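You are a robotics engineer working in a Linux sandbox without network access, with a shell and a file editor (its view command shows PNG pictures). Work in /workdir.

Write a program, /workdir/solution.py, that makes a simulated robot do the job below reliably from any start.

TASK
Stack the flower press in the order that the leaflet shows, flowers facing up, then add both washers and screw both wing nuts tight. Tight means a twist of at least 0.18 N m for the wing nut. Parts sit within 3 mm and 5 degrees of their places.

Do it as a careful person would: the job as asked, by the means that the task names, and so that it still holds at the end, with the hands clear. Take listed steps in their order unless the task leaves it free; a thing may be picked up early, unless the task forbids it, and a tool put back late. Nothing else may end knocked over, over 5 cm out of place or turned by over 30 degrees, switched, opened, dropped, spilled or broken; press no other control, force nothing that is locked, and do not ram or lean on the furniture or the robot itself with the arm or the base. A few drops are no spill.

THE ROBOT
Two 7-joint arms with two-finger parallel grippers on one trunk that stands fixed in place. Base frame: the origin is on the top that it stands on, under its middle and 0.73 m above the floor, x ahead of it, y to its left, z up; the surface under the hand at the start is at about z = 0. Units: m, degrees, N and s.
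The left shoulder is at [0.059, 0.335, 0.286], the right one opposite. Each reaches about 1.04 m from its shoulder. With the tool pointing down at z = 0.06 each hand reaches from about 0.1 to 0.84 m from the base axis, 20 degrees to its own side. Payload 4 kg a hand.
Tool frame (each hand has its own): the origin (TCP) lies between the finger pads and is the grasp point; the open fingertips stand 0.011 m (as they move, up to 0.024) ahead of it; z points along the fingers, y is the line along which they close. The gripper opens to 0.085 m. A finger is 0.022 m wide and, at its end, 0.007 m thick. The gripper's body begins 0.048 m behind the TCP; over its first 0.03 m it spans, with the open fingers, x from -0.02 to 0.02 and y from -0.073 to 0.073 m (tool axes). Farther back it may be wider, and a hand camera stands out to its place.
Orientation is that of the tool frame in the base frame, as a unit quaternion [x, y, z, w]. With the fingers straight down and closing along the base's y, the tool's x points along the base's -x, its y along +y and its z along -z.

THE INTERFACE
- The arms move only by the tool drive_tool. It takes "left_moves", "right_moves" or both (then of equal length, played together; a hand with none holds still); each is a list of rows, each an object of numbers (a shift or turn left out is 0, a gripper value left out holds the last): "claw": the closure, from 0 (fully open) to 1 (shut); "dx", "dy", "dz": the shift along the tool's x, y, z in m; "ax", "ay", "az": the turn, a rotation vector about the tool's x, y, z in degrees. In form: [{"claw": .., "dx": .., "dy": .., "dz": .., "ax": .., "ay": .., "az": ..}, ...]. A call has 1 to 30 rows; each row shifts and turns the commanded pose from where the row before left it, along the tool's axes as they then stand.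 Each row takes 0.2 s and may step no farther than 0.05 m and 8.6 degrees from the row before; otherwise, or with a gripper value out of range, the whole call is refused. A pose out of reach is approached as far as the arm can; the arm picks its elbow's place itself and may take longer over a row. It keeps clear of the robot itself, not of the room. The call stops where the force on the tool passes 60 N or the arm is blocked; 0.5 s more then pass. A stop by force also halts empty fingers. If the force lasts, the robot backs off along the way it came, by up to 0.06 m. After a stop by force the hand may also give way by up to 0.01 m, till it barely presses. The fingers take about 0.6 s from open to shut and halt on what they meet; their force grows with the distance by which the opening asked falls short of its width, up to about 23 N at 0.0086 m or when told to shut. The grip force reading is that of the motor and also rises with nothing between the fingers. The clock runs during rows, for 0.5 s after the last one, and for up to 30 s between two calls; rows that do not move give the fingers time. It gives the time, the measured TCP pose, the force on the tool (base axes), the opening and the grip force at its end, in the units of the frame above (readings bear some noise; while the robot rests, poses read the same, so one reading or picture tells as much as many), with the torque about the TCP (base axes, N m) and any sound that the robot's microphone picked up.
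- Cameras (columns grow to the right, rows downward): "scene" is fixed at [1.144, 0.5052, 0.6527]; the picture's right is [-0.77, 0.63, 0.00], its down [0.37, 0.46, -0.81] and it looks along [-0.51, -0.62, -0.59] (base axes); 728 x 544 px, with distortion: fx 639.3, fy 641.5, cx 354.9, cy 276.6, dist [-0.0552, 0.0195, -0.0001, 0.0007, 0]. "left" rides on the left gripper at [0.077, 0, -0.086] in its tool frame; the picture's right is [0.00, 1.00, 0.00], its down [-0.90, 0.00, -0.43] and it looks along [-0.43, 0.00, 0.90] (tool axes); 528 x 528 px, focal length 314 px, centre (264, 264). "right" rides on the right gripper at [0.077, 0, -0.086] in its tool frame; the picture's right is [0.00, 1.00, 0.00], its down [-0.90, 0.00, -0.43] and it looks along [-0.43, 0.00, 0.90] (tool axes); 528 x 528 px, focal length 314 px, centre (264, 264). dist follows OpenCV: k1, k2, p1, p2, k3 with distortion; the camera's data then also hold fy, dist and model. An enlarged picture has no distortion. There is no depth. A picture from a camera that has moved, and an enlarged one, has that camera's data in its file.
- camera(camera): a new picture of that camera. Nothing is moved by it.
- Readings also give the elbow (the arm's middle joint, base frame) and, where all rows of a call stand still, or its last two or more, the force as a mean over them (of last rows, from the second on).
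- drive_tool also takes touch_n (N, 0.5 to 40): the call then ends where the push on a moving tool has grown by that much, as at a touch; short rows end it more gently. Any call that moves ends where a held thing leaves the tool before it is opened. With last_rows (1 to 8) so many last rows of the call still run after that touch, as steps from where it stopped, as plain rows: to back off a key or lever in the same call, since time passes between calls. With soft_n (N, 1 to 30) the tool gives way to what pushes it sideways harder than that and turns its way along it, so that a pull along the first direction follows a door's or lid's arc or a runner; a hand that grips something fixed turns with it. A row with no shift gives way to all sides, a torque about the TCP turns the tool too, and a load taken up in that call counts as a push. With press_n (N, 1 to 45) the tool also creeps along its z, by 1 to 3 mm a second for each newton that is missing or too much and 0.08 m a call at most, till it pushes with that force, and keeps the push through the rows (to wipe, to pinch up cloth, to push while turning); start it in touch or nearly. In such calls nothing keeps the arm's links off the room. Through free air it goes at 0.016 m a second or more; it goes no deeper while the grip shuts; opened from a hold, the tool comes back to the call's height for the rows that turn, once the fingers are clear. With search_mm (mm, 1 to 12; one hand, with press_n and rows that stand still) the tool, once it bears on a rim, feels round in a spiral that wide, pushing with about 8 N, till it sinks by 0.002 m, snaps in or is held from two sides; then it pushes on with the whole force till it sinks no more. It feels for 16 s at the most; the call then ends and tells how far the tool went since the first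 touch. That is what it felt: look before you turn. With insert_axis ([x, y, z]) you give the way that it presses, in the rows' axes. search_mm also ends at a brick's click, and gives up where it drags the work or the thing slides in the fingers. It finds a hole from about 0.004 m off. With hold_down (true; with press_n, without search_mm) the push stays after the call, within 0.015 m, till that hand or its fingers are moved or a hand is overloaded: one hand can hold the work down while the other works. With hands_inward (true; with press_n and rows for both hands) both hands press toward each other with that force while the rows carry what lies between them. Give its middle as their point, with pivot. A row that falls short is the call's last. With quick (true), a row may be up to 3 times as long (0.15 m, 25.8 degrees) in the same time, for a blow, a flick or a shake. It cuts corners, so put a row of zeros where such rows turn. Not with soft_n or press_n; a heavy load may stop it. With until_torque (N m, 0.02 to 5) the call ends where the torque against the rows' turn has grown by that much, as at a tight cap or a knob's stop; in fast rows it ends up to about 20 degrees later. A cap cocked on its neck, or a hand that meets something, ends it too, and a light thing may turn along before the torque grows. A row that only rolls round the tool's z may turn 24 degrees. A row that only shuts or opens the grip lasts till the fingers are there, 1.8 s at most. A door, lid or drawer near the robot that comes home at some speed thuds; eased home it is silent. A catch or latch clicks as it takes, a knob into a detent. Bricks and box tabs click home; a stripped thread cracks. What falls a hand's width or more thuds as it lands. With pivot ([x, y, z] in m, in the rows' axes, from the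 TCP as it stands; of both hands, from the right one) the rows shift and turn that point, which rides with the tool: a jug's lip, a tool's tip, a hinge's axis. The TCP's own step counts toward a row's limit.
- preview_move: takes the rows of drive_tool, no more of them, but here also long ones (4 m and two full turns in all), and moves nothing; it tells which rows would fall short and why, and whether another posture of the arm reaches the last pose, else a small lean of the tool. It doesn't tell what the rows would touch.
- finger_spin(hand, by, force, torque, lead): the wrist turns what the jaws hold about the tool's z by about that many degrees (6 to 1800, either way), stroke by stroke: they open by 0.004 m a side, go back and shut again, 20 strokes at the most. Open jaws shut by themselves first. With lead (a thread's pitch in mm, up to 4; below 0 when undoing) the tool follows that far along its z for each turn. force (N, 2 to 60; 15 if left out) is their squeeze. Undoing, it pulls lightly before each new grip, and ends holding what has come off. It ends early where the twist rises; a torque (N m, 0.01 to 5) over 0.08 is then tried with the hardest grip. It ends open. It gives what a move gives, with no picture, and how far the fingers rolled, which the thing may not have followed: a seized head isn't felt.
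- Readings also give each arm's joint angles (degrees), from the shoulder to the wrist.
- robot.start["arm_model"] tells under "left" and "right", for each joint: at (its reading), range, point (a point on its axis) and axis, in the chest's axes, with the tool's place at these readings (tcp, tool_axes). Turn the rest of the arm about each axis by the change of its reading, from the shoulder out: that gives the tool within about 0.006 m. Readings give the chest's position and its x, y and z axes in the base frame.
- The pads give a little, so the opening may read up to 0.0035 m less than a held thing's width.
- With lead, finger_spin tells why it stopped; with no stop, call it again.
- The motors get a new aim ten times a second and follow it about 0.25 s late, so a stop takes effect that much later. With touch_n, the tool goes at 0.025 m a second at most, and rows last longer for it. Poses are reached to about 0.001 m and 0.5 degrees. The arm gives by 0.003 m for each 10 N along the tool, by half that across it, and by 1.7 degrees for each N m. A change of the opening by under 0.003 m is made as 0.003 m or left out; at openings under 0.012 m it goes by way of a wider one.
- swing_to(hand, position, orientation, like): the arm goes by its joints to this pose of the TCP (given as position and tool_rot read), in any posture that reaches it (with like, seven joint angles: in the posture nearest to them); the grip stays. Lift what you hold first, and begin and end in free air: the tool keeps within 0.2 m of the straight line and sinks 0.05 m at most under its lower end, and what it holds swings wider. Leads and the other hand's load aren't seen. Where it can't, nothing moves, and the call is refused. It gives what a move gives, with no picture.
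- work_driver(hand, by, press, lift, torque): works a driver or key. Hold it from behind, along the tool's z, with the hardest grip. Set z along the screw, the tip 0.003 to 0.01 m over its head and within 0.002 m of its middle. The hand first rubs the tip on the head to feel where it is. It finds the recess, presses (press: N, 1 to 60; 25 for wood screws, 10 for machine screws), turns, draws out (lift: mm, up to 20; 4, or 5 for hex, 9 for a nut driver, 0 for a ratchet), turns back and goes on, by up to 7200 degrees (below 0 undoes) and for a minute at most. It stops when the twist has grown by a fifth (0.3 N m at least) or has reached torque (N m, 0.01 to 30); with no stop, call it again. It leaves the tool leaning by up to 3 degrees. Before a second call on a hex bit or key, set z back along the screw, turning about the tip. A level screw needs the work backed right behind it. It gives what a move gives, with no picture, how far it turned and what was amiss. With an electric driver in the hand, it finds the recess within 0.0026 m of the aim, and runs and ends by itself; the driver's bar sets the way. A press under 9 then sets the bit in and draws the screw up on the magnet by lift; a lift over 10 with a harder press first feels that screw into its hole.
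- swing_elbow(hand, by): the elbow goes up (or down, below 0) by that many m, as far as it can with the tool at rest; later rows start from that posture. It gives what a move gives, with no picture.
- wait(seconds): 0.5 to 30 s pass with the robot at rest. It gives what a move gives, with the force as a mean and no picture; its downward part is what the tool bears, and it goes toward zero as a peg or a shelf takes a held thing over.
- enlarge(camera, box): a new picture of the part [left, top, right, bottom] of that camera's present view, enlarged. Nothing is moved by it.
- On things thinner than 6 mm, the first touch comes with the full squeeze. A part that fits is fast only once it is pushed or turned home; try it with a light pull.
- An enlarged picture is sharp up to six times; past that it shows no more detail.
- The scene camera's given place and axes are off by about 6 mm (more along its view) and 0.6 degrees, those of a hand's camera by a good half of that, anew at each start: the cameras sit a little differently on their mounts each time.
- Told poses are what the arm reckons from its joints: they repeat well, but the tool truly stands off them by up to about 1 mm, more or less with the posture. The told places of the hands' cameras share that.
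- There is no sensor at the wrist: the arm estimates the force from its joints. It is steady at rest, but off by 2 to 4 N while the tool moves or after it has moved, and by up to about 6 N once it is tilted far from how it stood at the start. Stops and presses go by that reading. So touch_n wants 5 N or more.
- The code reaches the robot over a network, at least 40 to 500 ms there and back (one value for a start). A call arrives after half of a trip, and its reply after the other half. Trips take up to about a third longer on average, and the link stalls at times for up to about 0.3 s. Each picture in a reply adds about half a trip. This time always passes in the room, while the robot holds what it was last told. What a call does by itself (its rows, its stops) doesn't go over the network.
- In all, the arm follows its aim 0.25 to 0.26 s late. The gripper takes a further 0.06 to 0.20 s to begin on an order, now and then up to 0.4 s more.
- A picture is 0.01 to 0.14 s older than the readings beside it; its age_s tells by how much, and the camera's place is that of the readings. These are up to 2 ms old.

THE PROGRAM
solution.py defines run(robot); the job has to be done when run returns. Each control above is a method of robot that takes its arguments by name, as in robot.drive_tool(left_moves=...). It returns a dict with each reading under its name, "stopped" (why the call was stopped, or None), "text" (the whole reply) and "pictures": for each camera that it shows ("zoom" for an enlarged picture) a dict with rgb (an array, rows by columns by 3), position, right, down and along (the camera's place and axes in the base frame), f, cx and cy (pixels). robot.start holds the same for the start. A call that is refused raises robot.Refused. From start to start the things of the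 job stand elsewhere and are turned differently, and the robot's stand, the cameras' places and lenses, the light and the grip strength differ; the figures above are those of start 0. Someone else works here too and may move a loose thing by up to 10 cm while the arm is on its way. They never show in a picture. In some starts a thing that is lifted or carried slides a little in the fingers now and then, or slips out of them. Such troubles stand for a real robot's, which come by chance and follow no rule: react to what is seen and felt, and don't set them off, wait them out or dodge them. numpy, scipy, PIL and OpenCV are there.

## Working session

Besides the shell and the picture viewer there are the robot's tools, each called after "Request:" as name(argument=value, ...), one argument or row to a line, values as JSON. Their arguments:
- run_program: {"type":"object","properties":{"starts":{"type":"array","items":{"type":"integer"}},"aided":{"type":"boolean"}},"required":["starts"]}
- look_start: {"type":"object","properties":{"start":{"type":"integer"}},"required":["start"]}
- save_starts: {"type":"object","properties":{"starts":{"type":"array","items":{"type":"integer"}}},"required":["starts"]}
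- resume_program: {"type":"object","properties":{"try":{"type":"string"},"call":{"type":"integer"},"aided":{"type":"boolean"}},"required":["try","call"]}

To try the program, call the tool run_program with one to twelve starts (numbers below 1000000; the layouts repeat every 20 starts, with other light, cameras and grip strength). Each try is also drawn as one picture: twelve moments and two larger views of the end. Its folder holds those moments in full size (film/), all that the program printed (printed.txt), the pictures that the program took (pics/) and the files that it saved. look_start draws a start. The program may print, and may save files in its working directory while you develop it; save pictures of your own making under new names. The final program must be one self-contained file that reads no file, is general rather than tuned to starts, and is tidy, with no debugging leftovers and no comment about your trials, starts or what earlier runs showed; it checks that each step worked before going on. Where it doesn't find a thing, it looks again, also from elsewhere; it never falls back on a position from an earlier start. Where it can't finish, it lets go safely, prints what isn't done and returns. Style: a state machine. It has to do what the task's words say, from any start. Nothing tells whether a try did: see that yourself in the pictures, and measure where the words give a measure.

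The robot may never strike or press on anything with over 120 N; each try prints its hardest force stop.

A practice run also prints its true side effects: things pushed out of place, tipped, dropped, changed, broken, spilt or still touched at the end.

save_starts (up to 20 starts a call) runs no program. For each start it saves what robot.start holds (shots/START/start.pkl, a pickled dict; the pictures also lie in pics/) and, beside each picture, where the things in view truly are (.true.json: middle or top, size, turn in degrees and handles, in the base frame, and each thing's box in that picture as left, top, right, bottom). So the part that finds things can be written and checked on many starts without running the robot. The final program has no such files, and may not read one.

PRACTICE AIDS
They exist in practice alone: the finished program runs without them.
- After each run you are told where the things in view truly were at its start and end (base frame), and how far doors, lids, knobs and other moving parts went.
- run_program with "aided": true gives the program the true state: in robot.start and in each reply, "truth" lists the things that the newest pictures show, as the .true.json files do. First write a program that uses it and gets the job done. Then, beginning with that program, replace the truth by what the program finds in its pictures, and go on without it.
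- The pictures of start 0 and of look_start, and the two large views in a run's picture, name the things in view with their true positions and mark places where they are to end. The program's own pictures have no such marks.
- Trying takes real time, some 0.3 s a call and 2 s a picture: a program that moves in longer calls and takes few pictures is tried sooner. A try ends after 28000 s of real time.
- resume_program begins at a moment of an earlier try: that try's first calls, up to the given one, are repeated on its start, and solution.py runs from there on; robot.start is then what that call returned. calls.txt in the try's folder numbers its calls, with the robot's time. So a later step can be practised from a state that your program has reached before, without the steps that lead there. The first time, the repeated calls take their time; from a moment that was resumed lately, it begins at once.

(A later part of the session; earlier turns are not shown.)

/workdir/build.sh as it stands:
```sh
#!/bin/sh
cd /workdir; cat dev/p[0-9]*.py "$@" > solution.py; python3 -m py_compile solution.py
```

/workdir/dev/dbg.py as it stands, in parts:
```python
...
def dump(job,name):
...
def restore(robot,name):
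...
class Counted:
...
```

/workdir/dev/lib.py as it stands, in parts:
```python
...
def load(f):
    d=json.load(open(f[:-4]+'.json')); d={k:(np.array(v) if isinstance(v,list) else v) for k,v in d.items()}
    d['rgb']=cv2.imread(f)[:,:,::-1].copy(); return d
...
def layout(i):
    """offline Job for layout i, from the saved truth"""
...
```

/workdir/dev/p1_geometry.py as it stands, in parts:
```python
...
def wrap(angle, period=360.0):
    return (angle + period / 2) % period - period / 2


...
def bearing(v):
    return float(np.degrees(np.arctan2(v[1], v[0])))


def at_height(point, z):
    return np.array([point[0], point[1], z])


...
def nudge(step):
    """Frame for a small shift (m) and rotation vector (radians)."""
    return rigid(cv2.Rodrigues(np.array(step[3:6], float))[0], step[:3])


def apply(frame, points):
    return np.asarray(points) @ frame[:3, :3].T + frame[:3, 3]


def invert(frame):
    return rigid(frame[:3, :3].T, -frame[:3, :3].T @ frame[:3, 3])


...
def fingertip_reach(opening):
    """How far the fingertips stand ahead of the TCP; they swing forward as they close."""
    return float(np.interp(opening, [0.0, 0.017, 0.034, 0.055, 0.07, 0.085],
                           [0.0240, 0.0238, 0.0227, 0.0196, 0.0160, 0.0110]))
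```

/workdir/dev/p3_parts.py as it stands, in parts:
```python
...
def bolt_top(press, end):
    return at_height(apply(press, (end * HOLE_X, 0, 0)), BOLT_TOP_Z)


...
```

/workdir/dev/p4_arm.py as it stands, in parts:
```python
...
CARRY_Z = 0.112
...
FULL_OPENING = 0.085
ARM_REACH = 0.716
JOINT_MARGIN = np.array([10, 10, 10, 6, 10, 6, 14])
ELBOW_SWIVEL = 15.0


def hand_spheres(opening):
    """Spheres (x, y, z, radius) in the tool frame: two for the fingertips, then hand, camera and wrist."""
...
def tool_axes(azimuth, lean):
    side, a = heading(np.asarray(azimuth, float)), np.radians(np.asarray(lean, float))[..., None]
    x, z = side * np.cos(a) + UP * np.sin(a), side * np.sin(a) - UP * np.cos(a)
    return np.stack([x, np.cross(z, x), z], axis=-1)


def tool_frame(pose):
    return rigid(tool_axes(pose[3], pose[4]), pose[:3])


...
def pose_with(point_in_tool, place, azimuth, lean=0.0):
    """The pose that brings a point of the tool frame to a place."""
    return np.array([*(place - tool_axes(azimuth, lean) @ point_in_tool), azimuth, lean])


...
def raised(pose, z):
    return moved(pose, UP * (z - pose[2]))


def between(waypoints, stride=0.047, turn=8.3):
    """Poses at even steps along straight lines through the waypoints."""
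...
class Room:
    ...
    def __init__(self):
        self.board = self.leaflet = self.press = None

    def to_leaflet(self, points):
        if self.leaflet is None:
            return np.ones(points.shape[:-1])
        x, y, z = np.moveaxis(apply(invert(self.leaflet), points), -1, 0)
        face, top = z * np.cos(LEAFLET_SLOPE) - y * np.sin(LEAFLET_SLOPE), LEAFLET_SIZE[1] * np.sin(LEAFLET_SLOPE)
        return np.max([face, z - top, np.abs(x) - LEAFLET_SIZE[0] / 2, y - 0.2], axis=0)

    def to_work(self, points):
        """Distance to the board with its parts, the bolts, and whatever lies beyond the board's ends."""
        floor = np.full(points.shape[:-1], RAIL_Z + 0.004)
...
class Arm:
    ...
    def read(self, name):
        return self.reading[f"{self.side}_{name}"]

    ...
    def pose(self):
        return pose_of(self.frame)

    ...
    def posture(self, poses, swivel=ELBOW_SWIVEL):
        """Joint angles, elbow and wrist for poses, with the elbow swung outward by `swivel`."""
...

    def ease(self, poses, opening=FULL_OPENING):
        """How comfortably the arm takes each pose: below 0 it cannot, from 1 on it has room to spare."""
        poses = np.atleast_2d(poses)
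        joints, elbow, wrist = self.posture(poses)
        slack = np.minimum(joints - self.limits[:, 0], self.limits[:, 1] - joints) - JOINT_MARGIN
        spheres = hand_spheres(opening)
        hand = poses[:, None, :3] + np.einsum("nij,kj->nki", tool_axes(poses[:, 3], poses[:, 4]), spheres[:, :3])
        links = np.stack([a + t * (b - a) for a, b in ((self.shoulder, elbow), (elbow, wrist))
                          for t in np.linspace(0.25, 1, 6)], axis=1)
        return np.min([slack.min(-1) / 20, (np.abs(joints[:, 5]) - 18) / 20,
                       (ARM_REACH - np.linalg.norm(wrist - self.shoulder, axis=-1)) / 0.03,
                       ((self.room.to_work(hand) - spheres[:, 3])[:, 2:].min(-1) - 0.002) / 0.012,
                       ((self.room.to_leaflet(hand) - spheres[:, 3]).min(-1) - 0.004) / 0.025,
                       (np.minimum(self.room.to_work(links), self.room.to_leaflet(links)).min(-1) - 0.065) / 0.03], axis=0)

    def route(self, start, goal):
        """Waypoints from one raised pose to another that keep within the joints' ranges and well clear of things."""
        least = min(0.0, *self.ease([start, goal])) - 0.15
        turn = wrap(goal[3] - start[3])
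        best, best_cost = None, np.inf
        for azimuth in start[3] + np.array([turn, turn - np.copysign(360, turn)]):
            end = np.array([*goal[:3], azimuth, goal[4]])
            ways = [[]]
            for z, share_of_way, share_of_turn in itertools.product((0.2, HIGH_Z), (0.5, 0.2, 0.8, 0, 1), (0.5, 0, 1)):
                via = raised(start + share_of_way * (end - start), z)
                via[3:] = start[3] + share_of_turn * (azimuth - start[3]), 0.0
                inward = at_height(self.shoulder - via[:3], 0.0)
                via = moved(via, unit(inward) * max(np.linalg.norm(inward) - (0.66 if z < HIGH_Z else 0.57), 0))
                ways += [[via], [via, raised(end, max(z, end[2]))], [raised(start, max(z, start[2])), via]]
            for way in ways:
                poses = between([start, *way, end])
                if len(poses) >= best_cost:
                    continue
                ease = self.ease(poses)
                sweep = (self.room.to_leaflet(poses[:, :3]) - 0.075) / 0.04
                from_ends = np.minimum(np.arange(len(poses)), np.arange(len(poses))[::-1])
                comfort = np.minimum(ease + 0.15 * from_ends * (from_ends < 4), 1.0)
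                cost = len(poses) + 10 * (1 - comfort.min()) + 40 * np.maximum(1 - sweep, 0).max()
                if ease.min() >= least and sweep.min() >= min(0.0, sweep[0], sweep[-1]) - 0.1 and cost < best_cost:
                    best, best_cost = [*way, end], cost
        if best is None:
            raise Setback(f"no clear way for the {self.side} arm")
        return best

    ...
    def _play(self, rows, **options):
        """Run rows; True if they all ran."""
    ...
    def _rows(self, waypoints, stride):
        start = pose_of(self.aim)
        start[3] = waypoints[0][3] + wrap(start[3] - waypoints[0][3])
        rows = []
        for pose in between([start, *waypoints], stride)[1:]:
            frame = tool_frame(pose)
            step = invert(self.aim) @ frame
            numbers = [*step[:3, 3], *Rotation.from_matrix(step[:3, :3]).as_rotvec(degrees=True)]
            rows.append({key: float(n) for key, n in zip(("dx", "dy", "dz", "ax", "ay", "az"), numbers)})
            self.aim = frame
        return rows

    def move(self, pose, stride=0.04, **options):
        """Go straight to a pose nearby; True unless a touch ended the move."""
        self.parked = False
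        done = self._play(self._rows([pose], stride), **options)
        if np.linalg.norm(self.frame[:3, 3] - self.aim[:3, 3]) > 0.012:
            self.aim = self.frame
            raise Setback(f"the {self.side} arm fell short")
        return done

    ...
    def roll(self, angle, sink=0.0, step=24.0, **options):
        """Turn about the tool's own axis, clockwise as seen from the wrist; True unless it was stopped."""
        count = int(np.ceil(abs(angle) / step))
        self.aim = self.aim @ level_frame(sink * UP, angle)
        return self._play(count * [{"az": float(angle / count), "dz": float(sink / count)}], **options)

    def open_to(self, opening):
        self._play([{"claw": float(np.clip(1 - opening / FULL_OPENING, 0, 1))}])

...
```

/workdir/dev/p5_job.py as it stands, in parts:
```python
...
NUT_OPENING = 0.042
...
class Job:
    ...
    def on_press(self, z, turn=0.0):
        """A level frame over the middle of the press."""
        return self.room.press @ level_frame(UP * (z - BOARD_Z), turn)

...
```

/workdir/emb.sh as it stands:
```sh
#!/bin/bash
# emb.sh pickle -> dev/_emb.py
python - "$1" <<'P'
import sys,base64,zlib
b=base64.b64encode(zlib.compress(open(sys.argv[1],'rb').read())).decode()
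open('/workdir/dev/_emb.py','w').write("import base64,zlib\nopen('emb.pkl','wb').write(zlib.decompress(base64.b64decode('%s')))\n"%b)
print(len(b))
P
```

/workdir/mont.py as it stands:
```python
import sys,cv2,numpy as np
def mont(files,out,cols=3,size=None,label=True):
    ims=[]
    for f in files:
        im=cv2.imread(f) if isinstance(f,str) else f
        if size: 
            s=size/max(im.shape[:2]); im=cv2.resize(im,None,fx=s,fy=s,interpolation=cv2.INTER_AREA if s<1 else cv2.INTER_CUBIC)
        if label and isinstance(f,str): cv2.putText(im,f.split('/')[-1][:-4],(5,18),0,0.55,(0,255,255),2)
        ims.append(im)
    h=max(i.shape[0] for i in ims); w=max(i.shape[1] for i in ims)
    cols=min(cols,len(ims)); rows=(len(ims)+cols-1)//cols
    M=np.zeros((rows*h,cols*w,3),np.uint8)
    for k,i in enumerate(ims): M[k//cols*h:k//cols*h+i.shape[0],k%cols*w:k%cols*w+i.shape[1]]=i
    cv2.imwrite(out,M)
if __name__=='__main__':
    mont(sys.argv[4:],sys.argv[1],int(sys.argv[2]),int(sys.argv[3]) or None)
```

View /workdir/v/a.png

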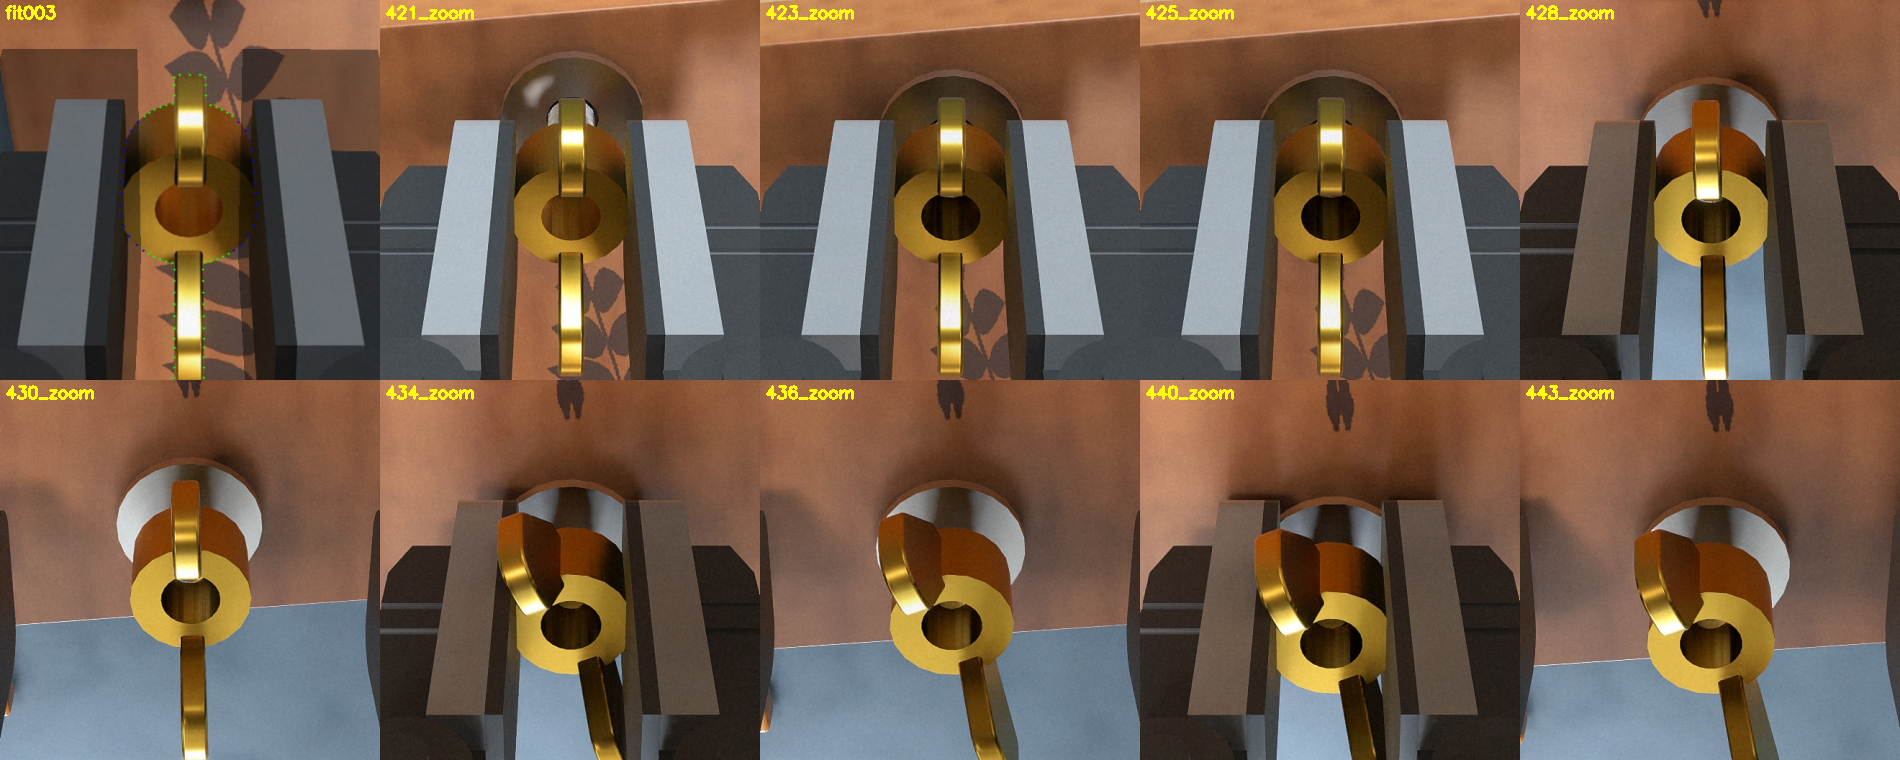

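```bash
cd /workdir && ./emb.sh runs/016_start1/job51.pkl && tail -2 runs/016_start1/calls.txt && cat > dev/e7.py <<'E'
def run(robot):
    robot=Counted(robot); job=restore(robot,'emb.pkl'); arm=job.load.arm
    def st(tag):
        r=arm.reading; T=r.get('truth')
        if not T: T=robot.enlarge(camera='right',box=[150,200,378,428])['truth']
        T=[(t['name'][-4:],t['centre'],t['yaw']) for t in T if ('nut' in t['name'] and t['centre'][2]>0.04) or 'base' in t['name']]
        print(tag,'n',robot.n,'t',r['clock'],arm.pose[:3]*1000,'az %.1f'%arm.pose[3],'F',arm.read('ft_force'),'Tz',arm.read('torque')[2],'w',arm.opening,T,(r['stopped'] or '')[:70],r.get('sound') or '',flush=True)
    print([k for k in robot.start])
    arm.open_to(NUT_OPENING); arm._play([{'dz':-0.007}]); arm.aim=arm.frame
    p=np.array([*job.top[:2],0.0945,130,0]); arm.move(p); arm.open_to(0); st('grip')
    for k in range(16):
        done=arm.roll(180,sink=0.0005,step=15,until_torque=0.15); st('stroke %d'%k)
        if not done: break
        arm.open_to(NUT_OPENING); arm.roll(-180); arm.open_to(0)
    print(arm.reading['text'][-600:])
    dump(job,'job%d.pkl'%robot.n)
    for k in range(14):
        arm.roll(4); st('step')
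E
./build.sh dev/dbg.py dev/_emb.py dev/e7.py
```

```text
6100
395 575.1 s drive_tool
396 576.3 s drive_tool
```

Request:
resume_program(
  try="016_start1",
  call=396,
  aided=true,
)

```text
start 1: the program ran to its end; ended at 618 s after 27 calls; force stops 0; side effects: press nut is still touched; picture: runs/017_start1/film.png
truly, at the start (base frame, m): press base middle [0.548, 0.053, 0.041], turned 135.0 degrees; cardboard spacer middle [0.829, -0.048, 0.017], turned 133.0 degrees; fern blotter middle [0.387, 0.274, 0.016], turned 136.0 degrees; cardboard spacer middle [0.327, 0.214, 0.017], turned 134.0 degrees; poppy blotter middle [0.769, -0.108, 0.016], turned 133.0 degrees; cardboard spacer middle [0.709, -0.168, 0.017], turned 136.0 degrees; marigold blotter middle [0.267, 0.154, 0.016], turned 134.0 degrees; cardboard spacer middle [0.447, 0.334, 0.017], turned 133.0 degrees; lavender blotter middle [0.649, -0.228, 0.016], turned 136.0 degrees; cardboard spacer middle [0.638, 0.143, 0.017], turned 134.0 degrees; press lid middle [0.46, -0.015, 0.021], turned 134.0 degrees; washer middle [0.686, 0.0, 0.016], turned 135.0 degrees; washer middle [0.495, 0.191, 0.016], turned 135.0 degrees; wing nut middle [0.579, -0.119, 0.015], turned 120.0 degrees; wing nut middle [0.432, 0.098, 0.015], turned 96.0 degrees; flower press leaflet middle [0.314, -0.117, 0.133], turned 133.0 degrees
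truly, at the end (base frame, m): press base middle [0.546, 0.052, 0.041], turned 133.0 degrees; cardboard spacer middle [0.546, 0.052, 0.049], turned 133.0 degrees; fern blotter middle [0.547, 0.052, 0.027], turned 133.0 degrees; cardboard spacer middle [0.547, 0.052, 0.024], turned 134.0 degrees; poppy blotter middle [0.546, 0.052, 0.033], turned 134.0 degrees; cardboard spacer middle [0.546, 0.052, 0.03], turned 134.0 degrees; marigold blotter middle [0.546, 0.052, 0.04], turned 134.0 degrees; cardboard spacer middle [0.546, 0.052, 0.043], turned 134.0 degrees; lavender blotter middle [0.546, 0.052, 0.046], turned 133.0 degrees; cardboard spacer middle [0.546, 0.052, 0.037], turned 134.0 degrees; press lid middle [0.546, 0.053, 0.057], turned 133.0 degrees; washer middle [0.5, 0.1, 0.064], turned 121.0 degrees; washer middle [0.592, 0.004, 0.064], turned 132.0 degrees; wing nut middle [0.501, 0.1, 0.078], turned 89.0 degrees; wing nut middle [0.432, 0.096, 0.015], turned 96.0 degrees; blue project board middle [0.548, 0.053, 0.008], turned 135.0 degrees
ition: [0.0001, -0.0, 0.2858]
chest axes: [[1.0, 0.0, 0.0], [0.0, 1.0, 0.0], [0.0, 0.0, 1.0]]
stopped in row 2 (right hand): the torque grew by the amount asked; the commanded pose is now the measured one
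step n 14 t 604.2 [500.4  99.2  94.1] az 118.3 F [1.4, -2.3, 1.5] Tz -0.11 w 0.0124 [('base', [0.546, 0.052, 0.041], 134.0), (' nut', [0.5, 0.1, 0.078], 141.0)]  
step n 15 t 605.1 [500.8  99.3  94.1] az 114.3 F [0.8, -0.5, 0.2] Tz -0.14 w 0.0124 [('base', [0.546, 0.052, 0.041], 134.0), (' nut', [0.5, 0.1, 0.078], 137.0)]  
step n 16 t 606.2 [500.8  99.2  94.1] az 110.4 F [1.2, -0.8, 0.6] Tz -0.31 w 0.0124 [('base', [0.546, 0.052, 0.041], 134.0), (' nut', [0.5, 0.1, 0.078], 133.0)]  
step n 17 t 607.2 [500.7  99.2  94. ] az 106.3 F [0.9, -0.6, -1.6] Tz -0.07 w 0.0124 [('base', [0.546, 0.052, 0.041], 134.0), (' nut', [0.5, 0.1, 0.078], 129.0)]  
step n 18 t 608.2 [500.7  99.2  94. ] az 102.3 F [0.5, -2.9, -0.2] Tz -0.02 w 0.0124 [('base', [0.546, 0.052, 0.041], 134.0), (' nut', [0.5, 0.1, 0.078], 125.0)]  
step n 19 t 609.3 [500.7  99.2  94. ] az 98.2 F [-0.7, -2.0, -1.9] Tz -0.03 w 0.0124 [('base', [0.546, 0.052, 0.041], 134.0), (' nut', [0.5, 0.1, 0.078], 121.0)]  
step n 20 t 610.3 [500.6  99.2  94. ] az 94.5 F [0.7, -1.5, -1.7] Tz -0.02 w 0.0124 [('base', [0.546, 0.052, 0.041], 134.0), (' nut', [0.5, 0.1, 0.078], 117.0)]  
step n 21 t 611.3 [500.6  99.2  94. ] az 90.2 F [0.6, -1.9, -1.0] Tz 0.0 w 0.0124 [('base', [0.546, 0.052, 0.041], 134.0), (' nut', [0.501, 0.1, 0.078], 112.0)]  
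step n 22 t 612.4 [500.5  99.2  94. ] az 86.3 F [0.7, -1.3, -1.4] Tz 0.07 w 0.0124 [('base', [0.546, 0.052, 0.041], 134.0), (' nut', [0.501, 0.1, 0.078], 109.0)]  
step n 23 t 613.4 [500.5  99.2  94. ] az 82.3 F [0.3, -1.9, -3.6] Tz -0.18 w 0.0124 [('base', [0.546, 0.052, 0.041], 134.0), (' nut', [0.501, 0.1, 0.078], 105.0)]  
step n 24 t 614.4 [500.4  99.2  94. ] az 78.2 F [-0.1, -3.2, -1.1] Tz -0.14 w 0.0124 [('base', [0.546, 0.052, 0.041], 134.0), (' nut', [0.501, 0.1, 0.078], 101.0)]  
step n 25 t 615.5 [500.5  99.2  94. ] az 74.3 F [-1.0, -1.0, -0.1] Tz -0.1 w 0.0124 [('base', [0.546, 0.052, 0.041], 134.0), (' nut', [0.501, 0.1, 0.078], 97.0)]  
step n 26 t 616.5 [500.9  99.   94. ] az 70.2 F [0.0, -2.1, -0.5] Tz -0.22 w 0.0124 [('base', [0.546, 0.052, 0.041], 133.0), (' nut', [0.501, 0.1, 0.078], 93.0)]  
step n 27 t 617.5 [501.   99.4  93.9] az 66.2 F [-0.5, -2.2, -1.0] Tz -0.07 w 0.0124 [('base', [0.546, 0.052, 0.041], 133.0), (' nut', [0.501, 0.1, 0.078], 88.0)]
```

```bash
cd /workdir; d=$(ls -d runs/* | tail -1); cat $d/printed.txt | cut -c1-330 | head -60
```

```text
['stopped', 'text', 'clock', 'left_position', 'left_tool_rot', 'left_ft_force', 'left_mean force', 'left_torque', 'left_gripper_width', 'left_grip_force', 'left_joint angles', 'left_elbow', 'right_position', 'right_tool_rot', 'right_ft_force', 'right_mean force', 'right_torque', 'right_gripper_width', 'right_grip_force', 'right_
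grip n 4 t 581.7 [500.8  99.5  94.7] az 130.3 F [1.4, -0.9, 0.0] Tz -0.09 w 0.0129 [('base', [0.548, 0.054, 0.041], 135.0), (' nut', [0.501, 0.1, 0.079], 152.0)]  
stroke 0 n 5 t 585.6 [500.7  99.2  94.3] az -49.8 F [0.9, -3.3, 1.9] Tz -0.04 w 0.0124 [('base', [0.547, 0.052, 0.041], 135.0), (' nut', [0.501, 0.099, 0.079], -27.0)]  
stroke 1 n 9 t 595.2 [500.5  99.5  94. ] az -49.7 F [0.5, -2.6, -0.7] Tz -0.09 w 0.0124 [('base', [0.546, 0.052, 0.041], 134.0), (' nut', [0.5, 0.1, 0.078], 153.0)]  
stroke 2 n 13 t 603.2 [500.4  99.2  94.1] az 122.3 F [0.1, -2.2, 1.7] Tz -0.09 w 0.0124 [('base', [0.546, 0.052, 0.041], 134.0), (' nut', [0.5, 0.1, 0.078], 144.0)] stopped in row 2 (right hand): the torque grew by the amount asked; th 
455, 0.6837]
right_position: [0.5004, 0.0992, 0.0941]
right_tool_rot: [0.483, 0.876, -0.003, -0.002]
right_ft_force: [0.1, -2.2, 1.7]
right_torque: [0.29, 0.24, -0.09]
right_gripper_width: 0.0124
right_grip_force: 22.6
right_joint angles: [27.8, 58.7, -39.4, 62.3, 35.1, 70.3, 57.7]
right_elbow: [0.3791, -0.1699, 0.5081]
right joints allow a turn about the tool's z of: [280.0, -130.0]
chest position: [0.0001, -0.0, 0.2858]
chest axes: [[1.0, 0.0, 0.0], [0.0, 1.0, 0.0], [0.0, 0.0, 1.0]]
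stopped in row 2 (right hand): the torque grew by the amount asked; the commanded pose is now the measured one
step n 14 t 604.2 [500.4  99.2  94.1] az 118.3 F [1.4, -2.3, 1.5] Tz -0.11 w 0.0124 [('base', [0.546, 0.052, 0.041], 134.0), (' nut', [0.5, 0.1, 0.078], 141.0)]  
step n 15 t 605.1 [500.8  99.3  94.1] az 114.3 F [0.8, -0.5, 0.2] Tz -0.14 w 0.0124 [('base', [0.546, 0.052, 0.041], 134.0), (' nut', [0.5, 0.1, 0.078], 137.0)]  
step n 16 t 606.2 [500.8  99.2  94.1] az 110.4 F [1.2, -0.8, 0.6] Tz -0.31 w 0.0124 [('base', [0.546, 0.052, 0.041], 134.0), (' nut', [0.5, 0.1, 0.078], 133.0)]  
step n 17 t 607.2 [500.7  99.2  94. ] az 106.3 F [0.9, -0.6, -1.6] Tz -0.07 w 0.0124 [('base', [0.546, 0.052, 0.041], 134.0), (' nut', [0.5, 0.1, 0.078], 129.0)]  
step n 18 t 608.2 [500.7  99.2  94. ] az 102.3 F [0.5, -2.9, -0.2] Tz -0.02 w 0.0124 [('base', [0.546, 0.052, 0.041], 134.0), (' nut', [0.5, 0.1, 0.078], 125.0)]  
step n 19 t 609.3 [500.7  99.2  94. ] az 98.2 F [-0.7, -2.0, -1.9] Tz -0.03 w 0.0124 [('base', [0.546, 0.052, 0.041], 134.0), (' nut', [0.5, 0.1, 0.078], 121.0)]  
step n 20 t 610.3 [500.6  99.2  94. ] az 94.5 F [0.7, -1.5, -1.7] Tz -0.02 w 0.0124 [('base', [0.546, 0.052, 0.041], 134.0), (' nut', [0.5, 0.1, 0.078], 117.0)]  
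step n 21 t 611.3 [500.6  99.2  94. ] az 90.2 F [0.6, -1.9, -1.0] Tz 0.0 w 0.0124 [('base', [0.546, 0.052, 0.041], 134.0), (' nut', [0.501, 0.1, 0.078], 112.0)]  
step n 22 t 612.4 [500.5  99.2  94. ] az 86.3 F [0.7, -1.3, -1.4] Tz 0.07 w 0.0124 [('base', [0.546, 0.052, 0.041], 134.0), (' nut', [0.501, 0.1, 0.078], 109.0)]  
step n 23 t 613.4 [500.5  99.2  94. ] az 82.3 F [0.3, -1.9, -3.6] Tz -0.18 w 0.0124 [('base', [0.546, 0.052, 0.041], 134.0), (' nut', [0.501, 0.1, 0.078], 105.0)]  
step n 24 t 614.4 [500.4  99.2  94. ] az 78.2 F [-0.1, -3.2, -1.1] Tz -0.14 w 0.0124 [('base', [0.546, 0.052, 0.041], 134.0), (' nut', [0.501, 0.1, 0.078], 101.0)]  
step n 25 t 615.5 [500.5  99.2  94. ] az 74.3 F [-1.0, -1.0, -0.1] Tz -0.1 w 0.0124 [('base', [0.546, 0.052, 0.041], 134.0), (' nut', [0.501, 0.1, 0.078], 97.0)]  
step n 26 t 616.5 [500.9  99.   94. ] az 70.2 F [0.0, -2.1, -0.5] Tz -0.22 w 0.0124 [('base', [0.546, 0.052, 0.041], 133.0), (' nut', [0.501, 0.1, 0.078], 93.0)]  
step n 27 t 617.5 [501.   99.4  93.9] az 66.2 F [-0.5, -2.2, -1.0] Tz -0.07 w 0.0124 [('base', [0.546, 0.052, 0.041], 133.0), (' nut', [0.501, 0.1, 0.078], 88.0)]  
```

```bash
cd /workdir && python - <<'E'
s=open('dev/e7.py').read()
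s=s.replace("    print([k for k in robot.start])\n","")
i=s.index("    for k in range(16)")
s=s[:i]+'''    for k in range(16):
        done=arm.roll(180,sink=0.0005,step=15,until_torque=0.32); st('stroke %d'%k)
        t0=arm.read('torque')[2]; arm.open_to(NUT_OPENING); print('    twist %.2f'%(t0-arm.read('torque')[2]))
        if not done and k>8: break
        p[2]-=0.0005
        arm.roll(wrap(130-arm.pose[3]-90)*-1-90); arm.move(p); arm.open_to(0)
    dump(job,'job%d.pkl'%robot.n); print('CALL',robot.n)
    arm.open_to(0); st('shut')
    for k in range(10):
        arm.roll(5); t0=arm.read('torque')[2]; st('step')
        if k%2: arm.open_to(0.03); print('    twist %.2f'%(t0-arm.read('torque')[2])); arm.open_to(0)
'''
open('dev/e7.py','w').write(s)
E
./build.sh dev/dbg.py dev/_emb.py dev/e7.py
```

```text
(no output)
```

Request:
resume_program(
  try="016_start1",
  call=396,
  aided=true,
)

```text
start 1: the program ran to its end; ended at 709 s after 72 calls; force stops 0; side effects: press nut is still touched; picture: runs/018_start1/film.png
truly, at the start (base frame, m): press base middle [0.548, 0.053, 0.041], turned 135.0 degrees; cardboard spacer middle [0.829, -0.048, 0.017], turned 133.0 degrees; fern blotter middle [0.387, 0.274, 0.016], turned 136.0 degrees; cardboard spacer middle [0.327, 0.214, 0.017], turned 134.0 degrees; poppy blotter middle [0.769, -0.108, 0.016], turned 133.0 degrees; cardboard spacer middle [0.709, -0.168, 0.017], turned 136.0 degrees; marigold blotter middle [0.267, 0.154, 0.016], turned 134.0 degrees; cardboard spacer middle [0.447, 0.334, 0.017], turned 133.0 degrees; lavender blotter middle [0.649, -0.228, 0.016], turned 136.0 degrees; cardboard spacer middle [0.638, 0.143, 0.017], turned 134.0 degrees; press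 lid middle [0.46, -0.015, 0.021], turned 134.0 degrees; washer middle [0.686, 0.0, 0.016], turned 135.0 degrees; washer middle [0.495, 0.191, 0.016], turned 135.0 degrees; wing nut middle [0.579, -0.119, 0.015], turned 120.0 degrees; wing nut middle [0.432, 0.098, 0.015], turned 96.0 degrees; flower press leaflet middle [0.314, -0.117, 0.133], turned 133.0 degrees
truly, at the end (base frame, m): press base middle [0.519, 0.036, 0.041], turned 105.0 degrees; cardboard spacer middle [0.519, 0.035, 0.05], turned 105.0 degrees; fern blotter middle [0.52, 0.036, 0.027], turned 105.0 degrees; cardboard spacer middle [0.52, 0.035, 0.024], turned 105.0 degrees; poppy blotter middle [0.519, 0.036, 0.034], turned 105.0 degrees; cardboard spacer middle [0.519, 0.036, 0.031], turned 105.0 degrees; marigold blotter middle [0.519, 0.035, 0.04], turned 105.0 degrees; cardboard spacer middle [0.519, 0.036, 0.043], turned 105.0 degrees; lavender blotter middle [0.519, 0.036, 0.047], turned 105.0 degrees; cardboard spacer middle [0.52, 0.036, 0.037], turned 105.0 degrees; press lid middle [0.519, 0.036, 0.058], turned 105.0 degrees; washer middle [0.502, 0.099, 0.065], turned 92.0 degrees; washer middle [0.536, -0.028, 0.065], turned 105.0 degrees; wing nut middle [0.502, 0.099, 0.075], turned -122.0 degrees; wing nut middle [0.432, 0.096, 0.015], turned 96.0 degrees; blue project board middle [0.548, 0.053, 0.008], turned 135.0 degrees
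   94.6] az -50.1 F [0.9, -1.7, 0.2] Tz -0.23 w 0.0124 [('base', [0.54, 0.047, 0.041], 127.0), (' nut', [0.501, 0.1, 0.076], 152.0)]  
    twist -0.17
stroke 8 n 45 t 671.8 [500.5 100.4  94.3] az -50.1 F [1.9, -2.5, 0.1] Tz -0.15 w 0.0124 [('base', [0.539, 0.046, 0.041], 125.0), (' nut', [0.501, 0.1, 0.075], -28.0)]  
    twist 0.08
stroke 9 n 50 t 681.4 [500.9  99.2  95. ] az 84.1 F [-0.5, -2.1, -0.4] Tz -0.19 w 0.0129 [('base', [0.539, 0.045, 0.041], 125.0), (' nut', [0.501, 0.099, 0.075], -75.0)] stopped in row 4 (right hand): the torque grew by the amount asked; th 
    twist -0.06
CALL 51
shut n 52 t 684.4 [500.8  99.2  94.8] az 84.1 F [-0.1, -1.5, -0.6] Tz -0.11 w 0.0129 [('base', [0.539, 0.045, 0.041], 125.0), (' nut', [0.501, 0.099, 0.075], -75.0)]  
step n 53 t 685.4 [501.4  99.3  94.7] az 79.3 F [-0.3, -2.2, -0.1] Tz 0.12 w 0.0124 [('base', [0.537, 0.043, 0.041], 122.0), (' nut', [0.501, 0.099, 0.075], -78.0)]  
step n 54 t 686.5 [501.2  99.5  94.7] az 74.4 F [1.1, -1.8, -1.0] Tz 0.12 w 0.0124 [('base', [0.533, 0.041, 0.041], 119.0), (' nut', [0.501, 0.099, 0.075], -83.0)]  
    twist 0.13
step n 57 t 690.2 [501.6  99.3  94.7] az 69.3 F [0.0, -1.7, -1.4] Tz -0.11 w 0.0124 [('base', [0.53, 0.039, 0.041], 115.0), (' nut', [0.501, 0.099, 0.075], -88.0)]  
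step n 58 t 691.3 [500.7  99.9  94.8] az 64.3 F [1.9, -0.7, -0.3] Tz 0.19 w 0.0129 [('base', [0.524, 0.038, 0.041], 111.0), (' nut', [0.5, 0.099, 0.075], -93.0)]  
    twist 0.13
step n 61 t 694.9 [500.8 100.1  94.7] az 59.3 F [1.9, -1.4, -0.6] Tz -0.08 w 0.0129 [('base', [0.519, 0.036, 0.041], 106.0), (' nut', [0.501, 0.1, 0.075], -98.0)]  
step n 62 t 695.9 [501.2  99.8  94.8] az 54.4 F [3.4, 0.1, -1.0] Tz 0.17 w 0.0129 [('base', [0.518, 0.036, 0.041], 105.0), (' nut', [0.501, 0.1, 0.075], -102.0)]  
    twist 0.28
step n 65 t 699.6 [501.4  99.7  94.5] az 49.5 F [2.0, -2.6, 0.5] Tz 0.03 w 0.0129 [('base', [0.519, 0.036, 0.041], 105.0), (' nut', [0.501, 0.099, 0.075], -107.0)]  
step n 66 t 700.6 [501.9  99.7  94.5] az 44.6 F [3.0, -2.9, -0.6] Tz 0.19 w 0.0129 [('base', [0.519, 0.036, 0.041], 105.0), (' nut', [0.502, 0.099, 0.075], -112.0)]  
    twist 0.28
step n 69 t 704.6 [501.7  98.9  94.6] az 39.7 F [2.1, -1.9, 0.4] Tz 0.2 w 0.0129 [('base', [0.519, 0.036, 0.041], 105.0), (' nut', [0.502, 0.099, 0.075], -116.0)]  
step n 70 t 705.7 [501.5  98.9  94.7] az 34.6 F [2.9, -1.8, 0.3] Tz 0.28 w 0.0129 [('base', [0.519, 0.036, 0.041], 105.0), (' nut', [0.502, 0.099, 0.075], -121.0)]  
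    twist 0.34
```

```bash
cd /workdir; d=$(ls -d runs/* | tail -1); cat $d/printed.txt | cut -c1-230 | head -24
```

```text
grip n 4 t 581.7 [500.8  99.5  94.7] az 130.3 F [1.4, -0.9, 0.0] Tz -0.09 w 0.0129 [('base', [0.548, 0.054, 0.041], 135.0), (' nut', [0.501, 0.1, 0.079], 152.0)]  
stroke 0 n 5 t 585.2 [500.7  98.9  94.2] az -49.5 F [0.3, -1.7, -1.3] Tz -0.21 w 0.0124 [('base', [0.547, 0.052, 0.041], 135.0), (' nut', [0.501, 0.099, 0.079], -27.0)]  
    twist -0.05
stroke 1 n 10 t 595.9 [500.6  99.5  94.3] az -49.7 F [1.2, -0.5, -1.1] Tz -0.13 w 0.0124 [('base', [0.546, 0.052, 0.041], 134.0), (' nut', [0.5, 0.1, 0.078], 153.0)]  
    twist -0.02
stroke 2 n 15 t 606.5 [500.9  99.3  94. ] az -50.1 F [1.7, -2.4, -0.7] Tz -0.13 w 0.0124 [('base', [0.546, 0.05, 0.041], 133.0), (' nut', [0.501, 0.099, 0.078], -28.0)]  
    twist -0.07
stroke 3 n 20 t 617.0 [500.8  99.3  94.5] az -49.8 F [1.1, -1.6, -0.8] Tz 0.05 w 0.0124 [('base', [0.544, 0.051, 0.041], 132.0), (' nut', [0.5, 0.1, 0.077], 152.0)]  
    twist -0.01
stroke 4 n 25 t 628.6 [500.4  99.5  94.3] az -50.1 F [0.5, -2.6, 0.2] Tz -0.1 w 0.0124 [('base', [0.543, 0.048, 0.041], 130.0), (' nut', [0.501, 0.099, 0.077], -28.0)]  
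    twist -0.08
stroke 5 n 30 t 639.1 [500.5  99.9  94.5] az -49.5 F [1.3, -0.4, -0.3] Tz -0.15 w 0.0124 [('base', [0.541, 0.048, 0.041], 129.0), (' nut', [0.5, 0.1, 0.076], 153.0)]  
    twist 0.03
stroke 6 n 35 t 651.2 [500.8  99.5  94. ] az -49.5 F [0.5, -1.8, -0.8] Tz -0.23 w 0.0124 [('base', [0.541, 0.047, 0.041], 128.0), (' nut', [0.501, 0.1, 0.076], -27.0)]  
    twist -0.06
stroke 7 n 40 t 661.3 [500.7 100.   94.6] az -50.1 F [0.9, -1.7, 0.2] Tz -0.23 w 0.0124 [('base', [0.54, 0.047, 0.041], 127.0), (' nut', [0.501, 0.1, 0.076], 152.0)]  
    twist -0.17
stroke 8 n 45 t 671.8 [500.5 100.4  94.3] az -50.1 F [1.9, -2.5, 0.1] Tz -0.15 w 0.0124 [('base', [0.539, 0.046, 0.041], 125.0), (' nut', [0.501, 0.1, 0.075], -28.0)]  
    twist 0.08
stroke 9 n 50 t 681.4 [500.9  99.2  95. ] az 84.1 F [-0.5, -2.1, -0.4] Tz -0.19 w 0.0129 [('base', [0.539, 0.045, 0.041], 125.0), (' nut', [0.501, 0.099, 0.075], -75.0)] stopped in row 4 (right hand): the torque grew by the amount
    twist -0.06
CALL 51
shut n 52 t 684.4 [500.8  99.2  94.8] az 84.1 F [-0.1, -1.5, -0.6] Tz -0.11 w 0.0129 [('base', [0.539, 0.045, 0.041], 125.0), (' nut', [0.501, 0.099, 0.075], -75.0)]  
step n 53 t 685.4 [501.4  99.3  94.7] az 79.3 F [-0.3, -2.2, -0.1] Tz 0.12 w 0.0124 [('base', [0.537, 0.043, 0.041], 122.0), (' nut', [0.501, 0.099, 0.075], -78.0)]  
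```

```bash
cd /workdir && python - <<'E'
s=open('dev/p4_arm.py').read()
old=s[s.index("    def ease(self"):s.index("    def route(self")]
new='''    def body(self, poses, opening):
        """Spheres around the hand and the links for each pose: their centres and their radii."""
        _, elbow, wrist = self.posture(poses)
        spheres = hand_spheres(opening)
        hand = poses[:, None, :3] + np.einsum("nij,kj->nki", tool_axes(poses[:, 3], poses[:, 4]), spheres[:, :3])
        links = np.stack([a + t * (b - a) for a, b in ((self.shoulder, elbow), (elbow, wrist))
                          for t in np.linspace(0.25, 1, 6)], axis=1)
        return np.concatenate([hand, links], axis=1), np.concatenate([spheres[:, 3], np.full(links.shape[1], LINK_RADIUS)])

    def ease(self, poses, opening=FULL_OPENING):
        """How comfortably the arm takes each pose: below 0 it cannot, from 1 on it has room to spare."""
        poses = np.atleast_2d(poses)
        joints, _, wrist = self.posture(poses)
        slack = np.minimum(joints - self.limits[:, 0], self.limits[:, 1] - joints) - JOINT_MARGIN
        centres, radii = self.body(poses, opening)
        return np.min([slack.min(-1) / 20, (np.abs(joints[:, 5]) - 18) / 20,
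                       (ARM_REACH - np.linalg.norm(wrist - self.shoulder, axis=-1)) / 0.03,
                       ((self.room.to_work(centres) - radii)[:, 2:].min(-1) - 0.002) / 0.012,
                       ((self.room.to_leaflet(centres) - radii).min(-1) - 0.004) / 0.025,
                       (self.room.to_busy_arm(self, centres, radii) - 0.015) / 0.03], axis=0)

'''
s=s.replace(old,new)
s=s.replace("ELBOW_SWIVEL = 15.0","ELBOW_SWIVEL = 15.0\nLINK_RADIUS = 0.062")
s=s.replace("""        self.board = self.leaflet = self.press = None
""","""        self.board = self.leaflet = self.press = None
        self.busy = None

    def to_busy_arm(self, arm, centres, radii):
        \"\"\"Least distance of an arm's spheres from the other arm, while that one holds the press.\"\"\"
        if self.busy is None or self.busy[0] is arm:
            return np.ones(len(centres))
        other_centres, other_radii = self.busy[1:]
        apart = np.linalg.norm(centres[:, :, None] - other_centres[0], axis=-1)
        return (apart - radii[:, None] - other_radii).min((1, 2))
""")
old=s[s.index("        rows = []\n        for pose in between"):s.index("    def move(self")]
new='''        rows = []
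        for pose in between([start, *waypoints], stride)[1:]:
            step = invert(self.aim) @ tool_frame(pose)
            shift, turn = step[:3, 3].round(4), Rotation.from_matrix(step[:3, :3]).as_rotvec(degrees=True).round(1)
            rows.append(dict(zip(("dx", "dy", "dz", "ax", "ay", "az"), [*shift.tolist(), *turn.tolist()])))
            self.aim = self.aim @ nudge([*shift, *np.radians(turn)])
        return rows

'''
s=s.replace(old,new)
open('dev/p4_arm.py','w').write(s)
E
cat > /tmp/h.py <<'E'
exec(open('dev/lib.py').read())
def plan(job,end):
    room=job.room; best=(-9,)
    top=bolt_top(room.press,end); inward=bearing(end*room.press[:3,0])
    for screw,hold in (job.arms,job.arms[::-1]):
        for turn,lean in [(0,l) for l in (30,38,46,54)]+[(180,-l) for l in (10,18,26,34)]:
            for x in (0.066,0.05):
                pose=pose_with((0,0,fingertip_reach(0.055)),apply(job.on_press(0.054),(-end*x,0,0)),inward+turn,lean)
                room.busy=None
                e=hold.ease([pose,raised(pose,CARRY_Z+0.01)],0.07).min()
                room.busy=(hold,*hold.body(pose[None],0.055))
                ease=screw.ease(np.array([(*at_height(top,0.092),a,0.0) for a in range(0,360,10)]),0.042)
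                strokes=np.min([np.roll(ease,k) for k in range(-1,21)],axis=0)
                m=min(e,strokes.max())
                if m>best[0]: best=(round(m,2),round(e,2),round(strokes.max(),2),screw.side,turn,lean,x,strokes.argmax()*10)
    room.busy=None
    return best
for i in range(20):
    job=layout(i); print(i,job.room.press[:2,3],bearing(job.room.press[:3,0]).__round__(),[plan(job,e) for e in (1,-1)])
E
python /tmp/h.py | sed 's/np.float64//g; s/np.int64//g'
```

```text
0 [ 0.627 -0.17 ] -98 [((1.16), (1.91), (1.16), 'right', 0, 54, 0.066, (90)), ((-0.62), (1.37), (-0.62), 'left', 0, 30, 0.066, (120))]
1 [0.548 0.053] 135 [((0.47), (0.47), (0.85), 'left', 180, -34, 0.066, (20)), ((0.38), (0.43), (0.38), 'left', 0, 54, 0.05, (10))]
2 [ 0.417 -0.176] -165 [((-0.22), (0.94), (-0.22), 'left', 180, -18, 0.066, (330)), ((0.38), (0.76), (0.38), 'right', 180, -18, 0.05, (90))]
3 [ 0.625 -0.15 ] 90 [((0.11), (1.21), (0.11), 'left', 0, 46, 0.066, (10)), ((1.16), (1.36), (1.16), 'right', 0, 54, 0.066, (90))]
4 [0.467 0.013] 131 [((0.83), (1.66), (0.83), 'left', 180, -34, 0.066, (0)), ((0.2), (0.76), (0.2), 'left', 0, 54, 0.05, (0))]
5 [ 0.485 -0.034] -3 [((1.07), (1.15), (1.07), 'right', 180, -34, 0.066, (110)), ((-0.18), (-0.08), (-0.18), 'left', 180, -26, 0.05, (340))]
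6 [0.442 0.018] 135 [((0.31), (0.41), (0.31), 'left', 180, -26, 0.066, (0)), ((0.29), (0.3), (0.29), 'left', 180, -34, 0.05, (0))]
7 [ 0.483 -0.055] 155 [((0.31), (0.33), (0.31), 'left', 180, -26, 0.066, (0)), ((1.34), (1.34), (1.68), 'left', 180, -34, 0.066, (40))]
8 [0.522 0.017] 145 [((0.5), (0.5), (0.85), 'left', 180, -34, 0.066, (10)), ((0.48), (0.82), (0.48), 'left', 0, 54, 0.05, (10))]
9 [0.522 0.049] -23 [((1.2), (2.03), (1.2), 'left', 180, -34, 0.05, (40)), ((-0.22), (-0.0), (-0.22), 'left', 180, -26, 0.05, (0))]
10 [ 0.506 -0.02 ] -62 [((-0.08), (-0.08), (0.04), 'right', 180, -18, 0.066, (90)), ((0.72), (0.72), (0.83), 'left', 180, -34, 0.066, (10))]
11 [ 0.477 -0.018] 135 [((0.48), (0.48), (0.85), 'left', 180, -34, 0.066, (0)), ((0.21), (0.21), (0.24), 'left', 0, 54, 0.05, (0))]
12 [0.477 0.053] 135 [((0.85), (1.0), (0.85), 'left', 180, -34, 0.066, (10)), ((0.27), (0.5), (0.27), 'left', 180, -34, 0.05, (0))]
13 [ 0.442 -0.053] 135 [((0.37), (0.37), (0.85), 'left', 180, -34, 0.066, (0)), ((0.25), (0.32), (0.25), 'left', 0, 46, 0.05, (0))]
14 [ 0.477 -0.018] 135 [((0.48), (0.48), (0.85), 'left', 180, -34, 0.066, (0)), ((0.22), (0.22), (0.25), 'left', 0, 54, 0.05, (0))]
15 [0.513 0.088] 135 [((0.71), (0.71), (0.85), 'left', 180, -34, 0.066, (20)), ((0.3), (1.34), (0.3), 'left', 180, -26, 0.066, (10))]
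16 [0.407 0.053] 135 [((0.77), (0.77), (0.85), 'left', 180, -34, 0.066, (0)), ((0.23), (0.88), (0.23), 'left', 180, -26, 0.05, (0))]
17 [0.461 0.025] -66 [((-0.1), (-0.04), (-0.1), 'left', 0, 38, 0.05, (0)), ((0.84), (0.99), (0.84), 'left', 180, -34, 0.066, (10))]
18 [ 0.511 -0.064] 46 [((0.23), (1.02), (0.23), 'right', 180, -34, 0.05, (90)), ((0.84), (1.38), (0.84), 'right', 180, -34, 0.066, (110))]
19 [ 0.407 -0.018] 135 [((0.57), (0.57), (0.85), 'left', 180, -34, 0.066, (0)), ((0.28), (0.54), (0.28), 'left', 0, 38, 0.05, (30))]
```

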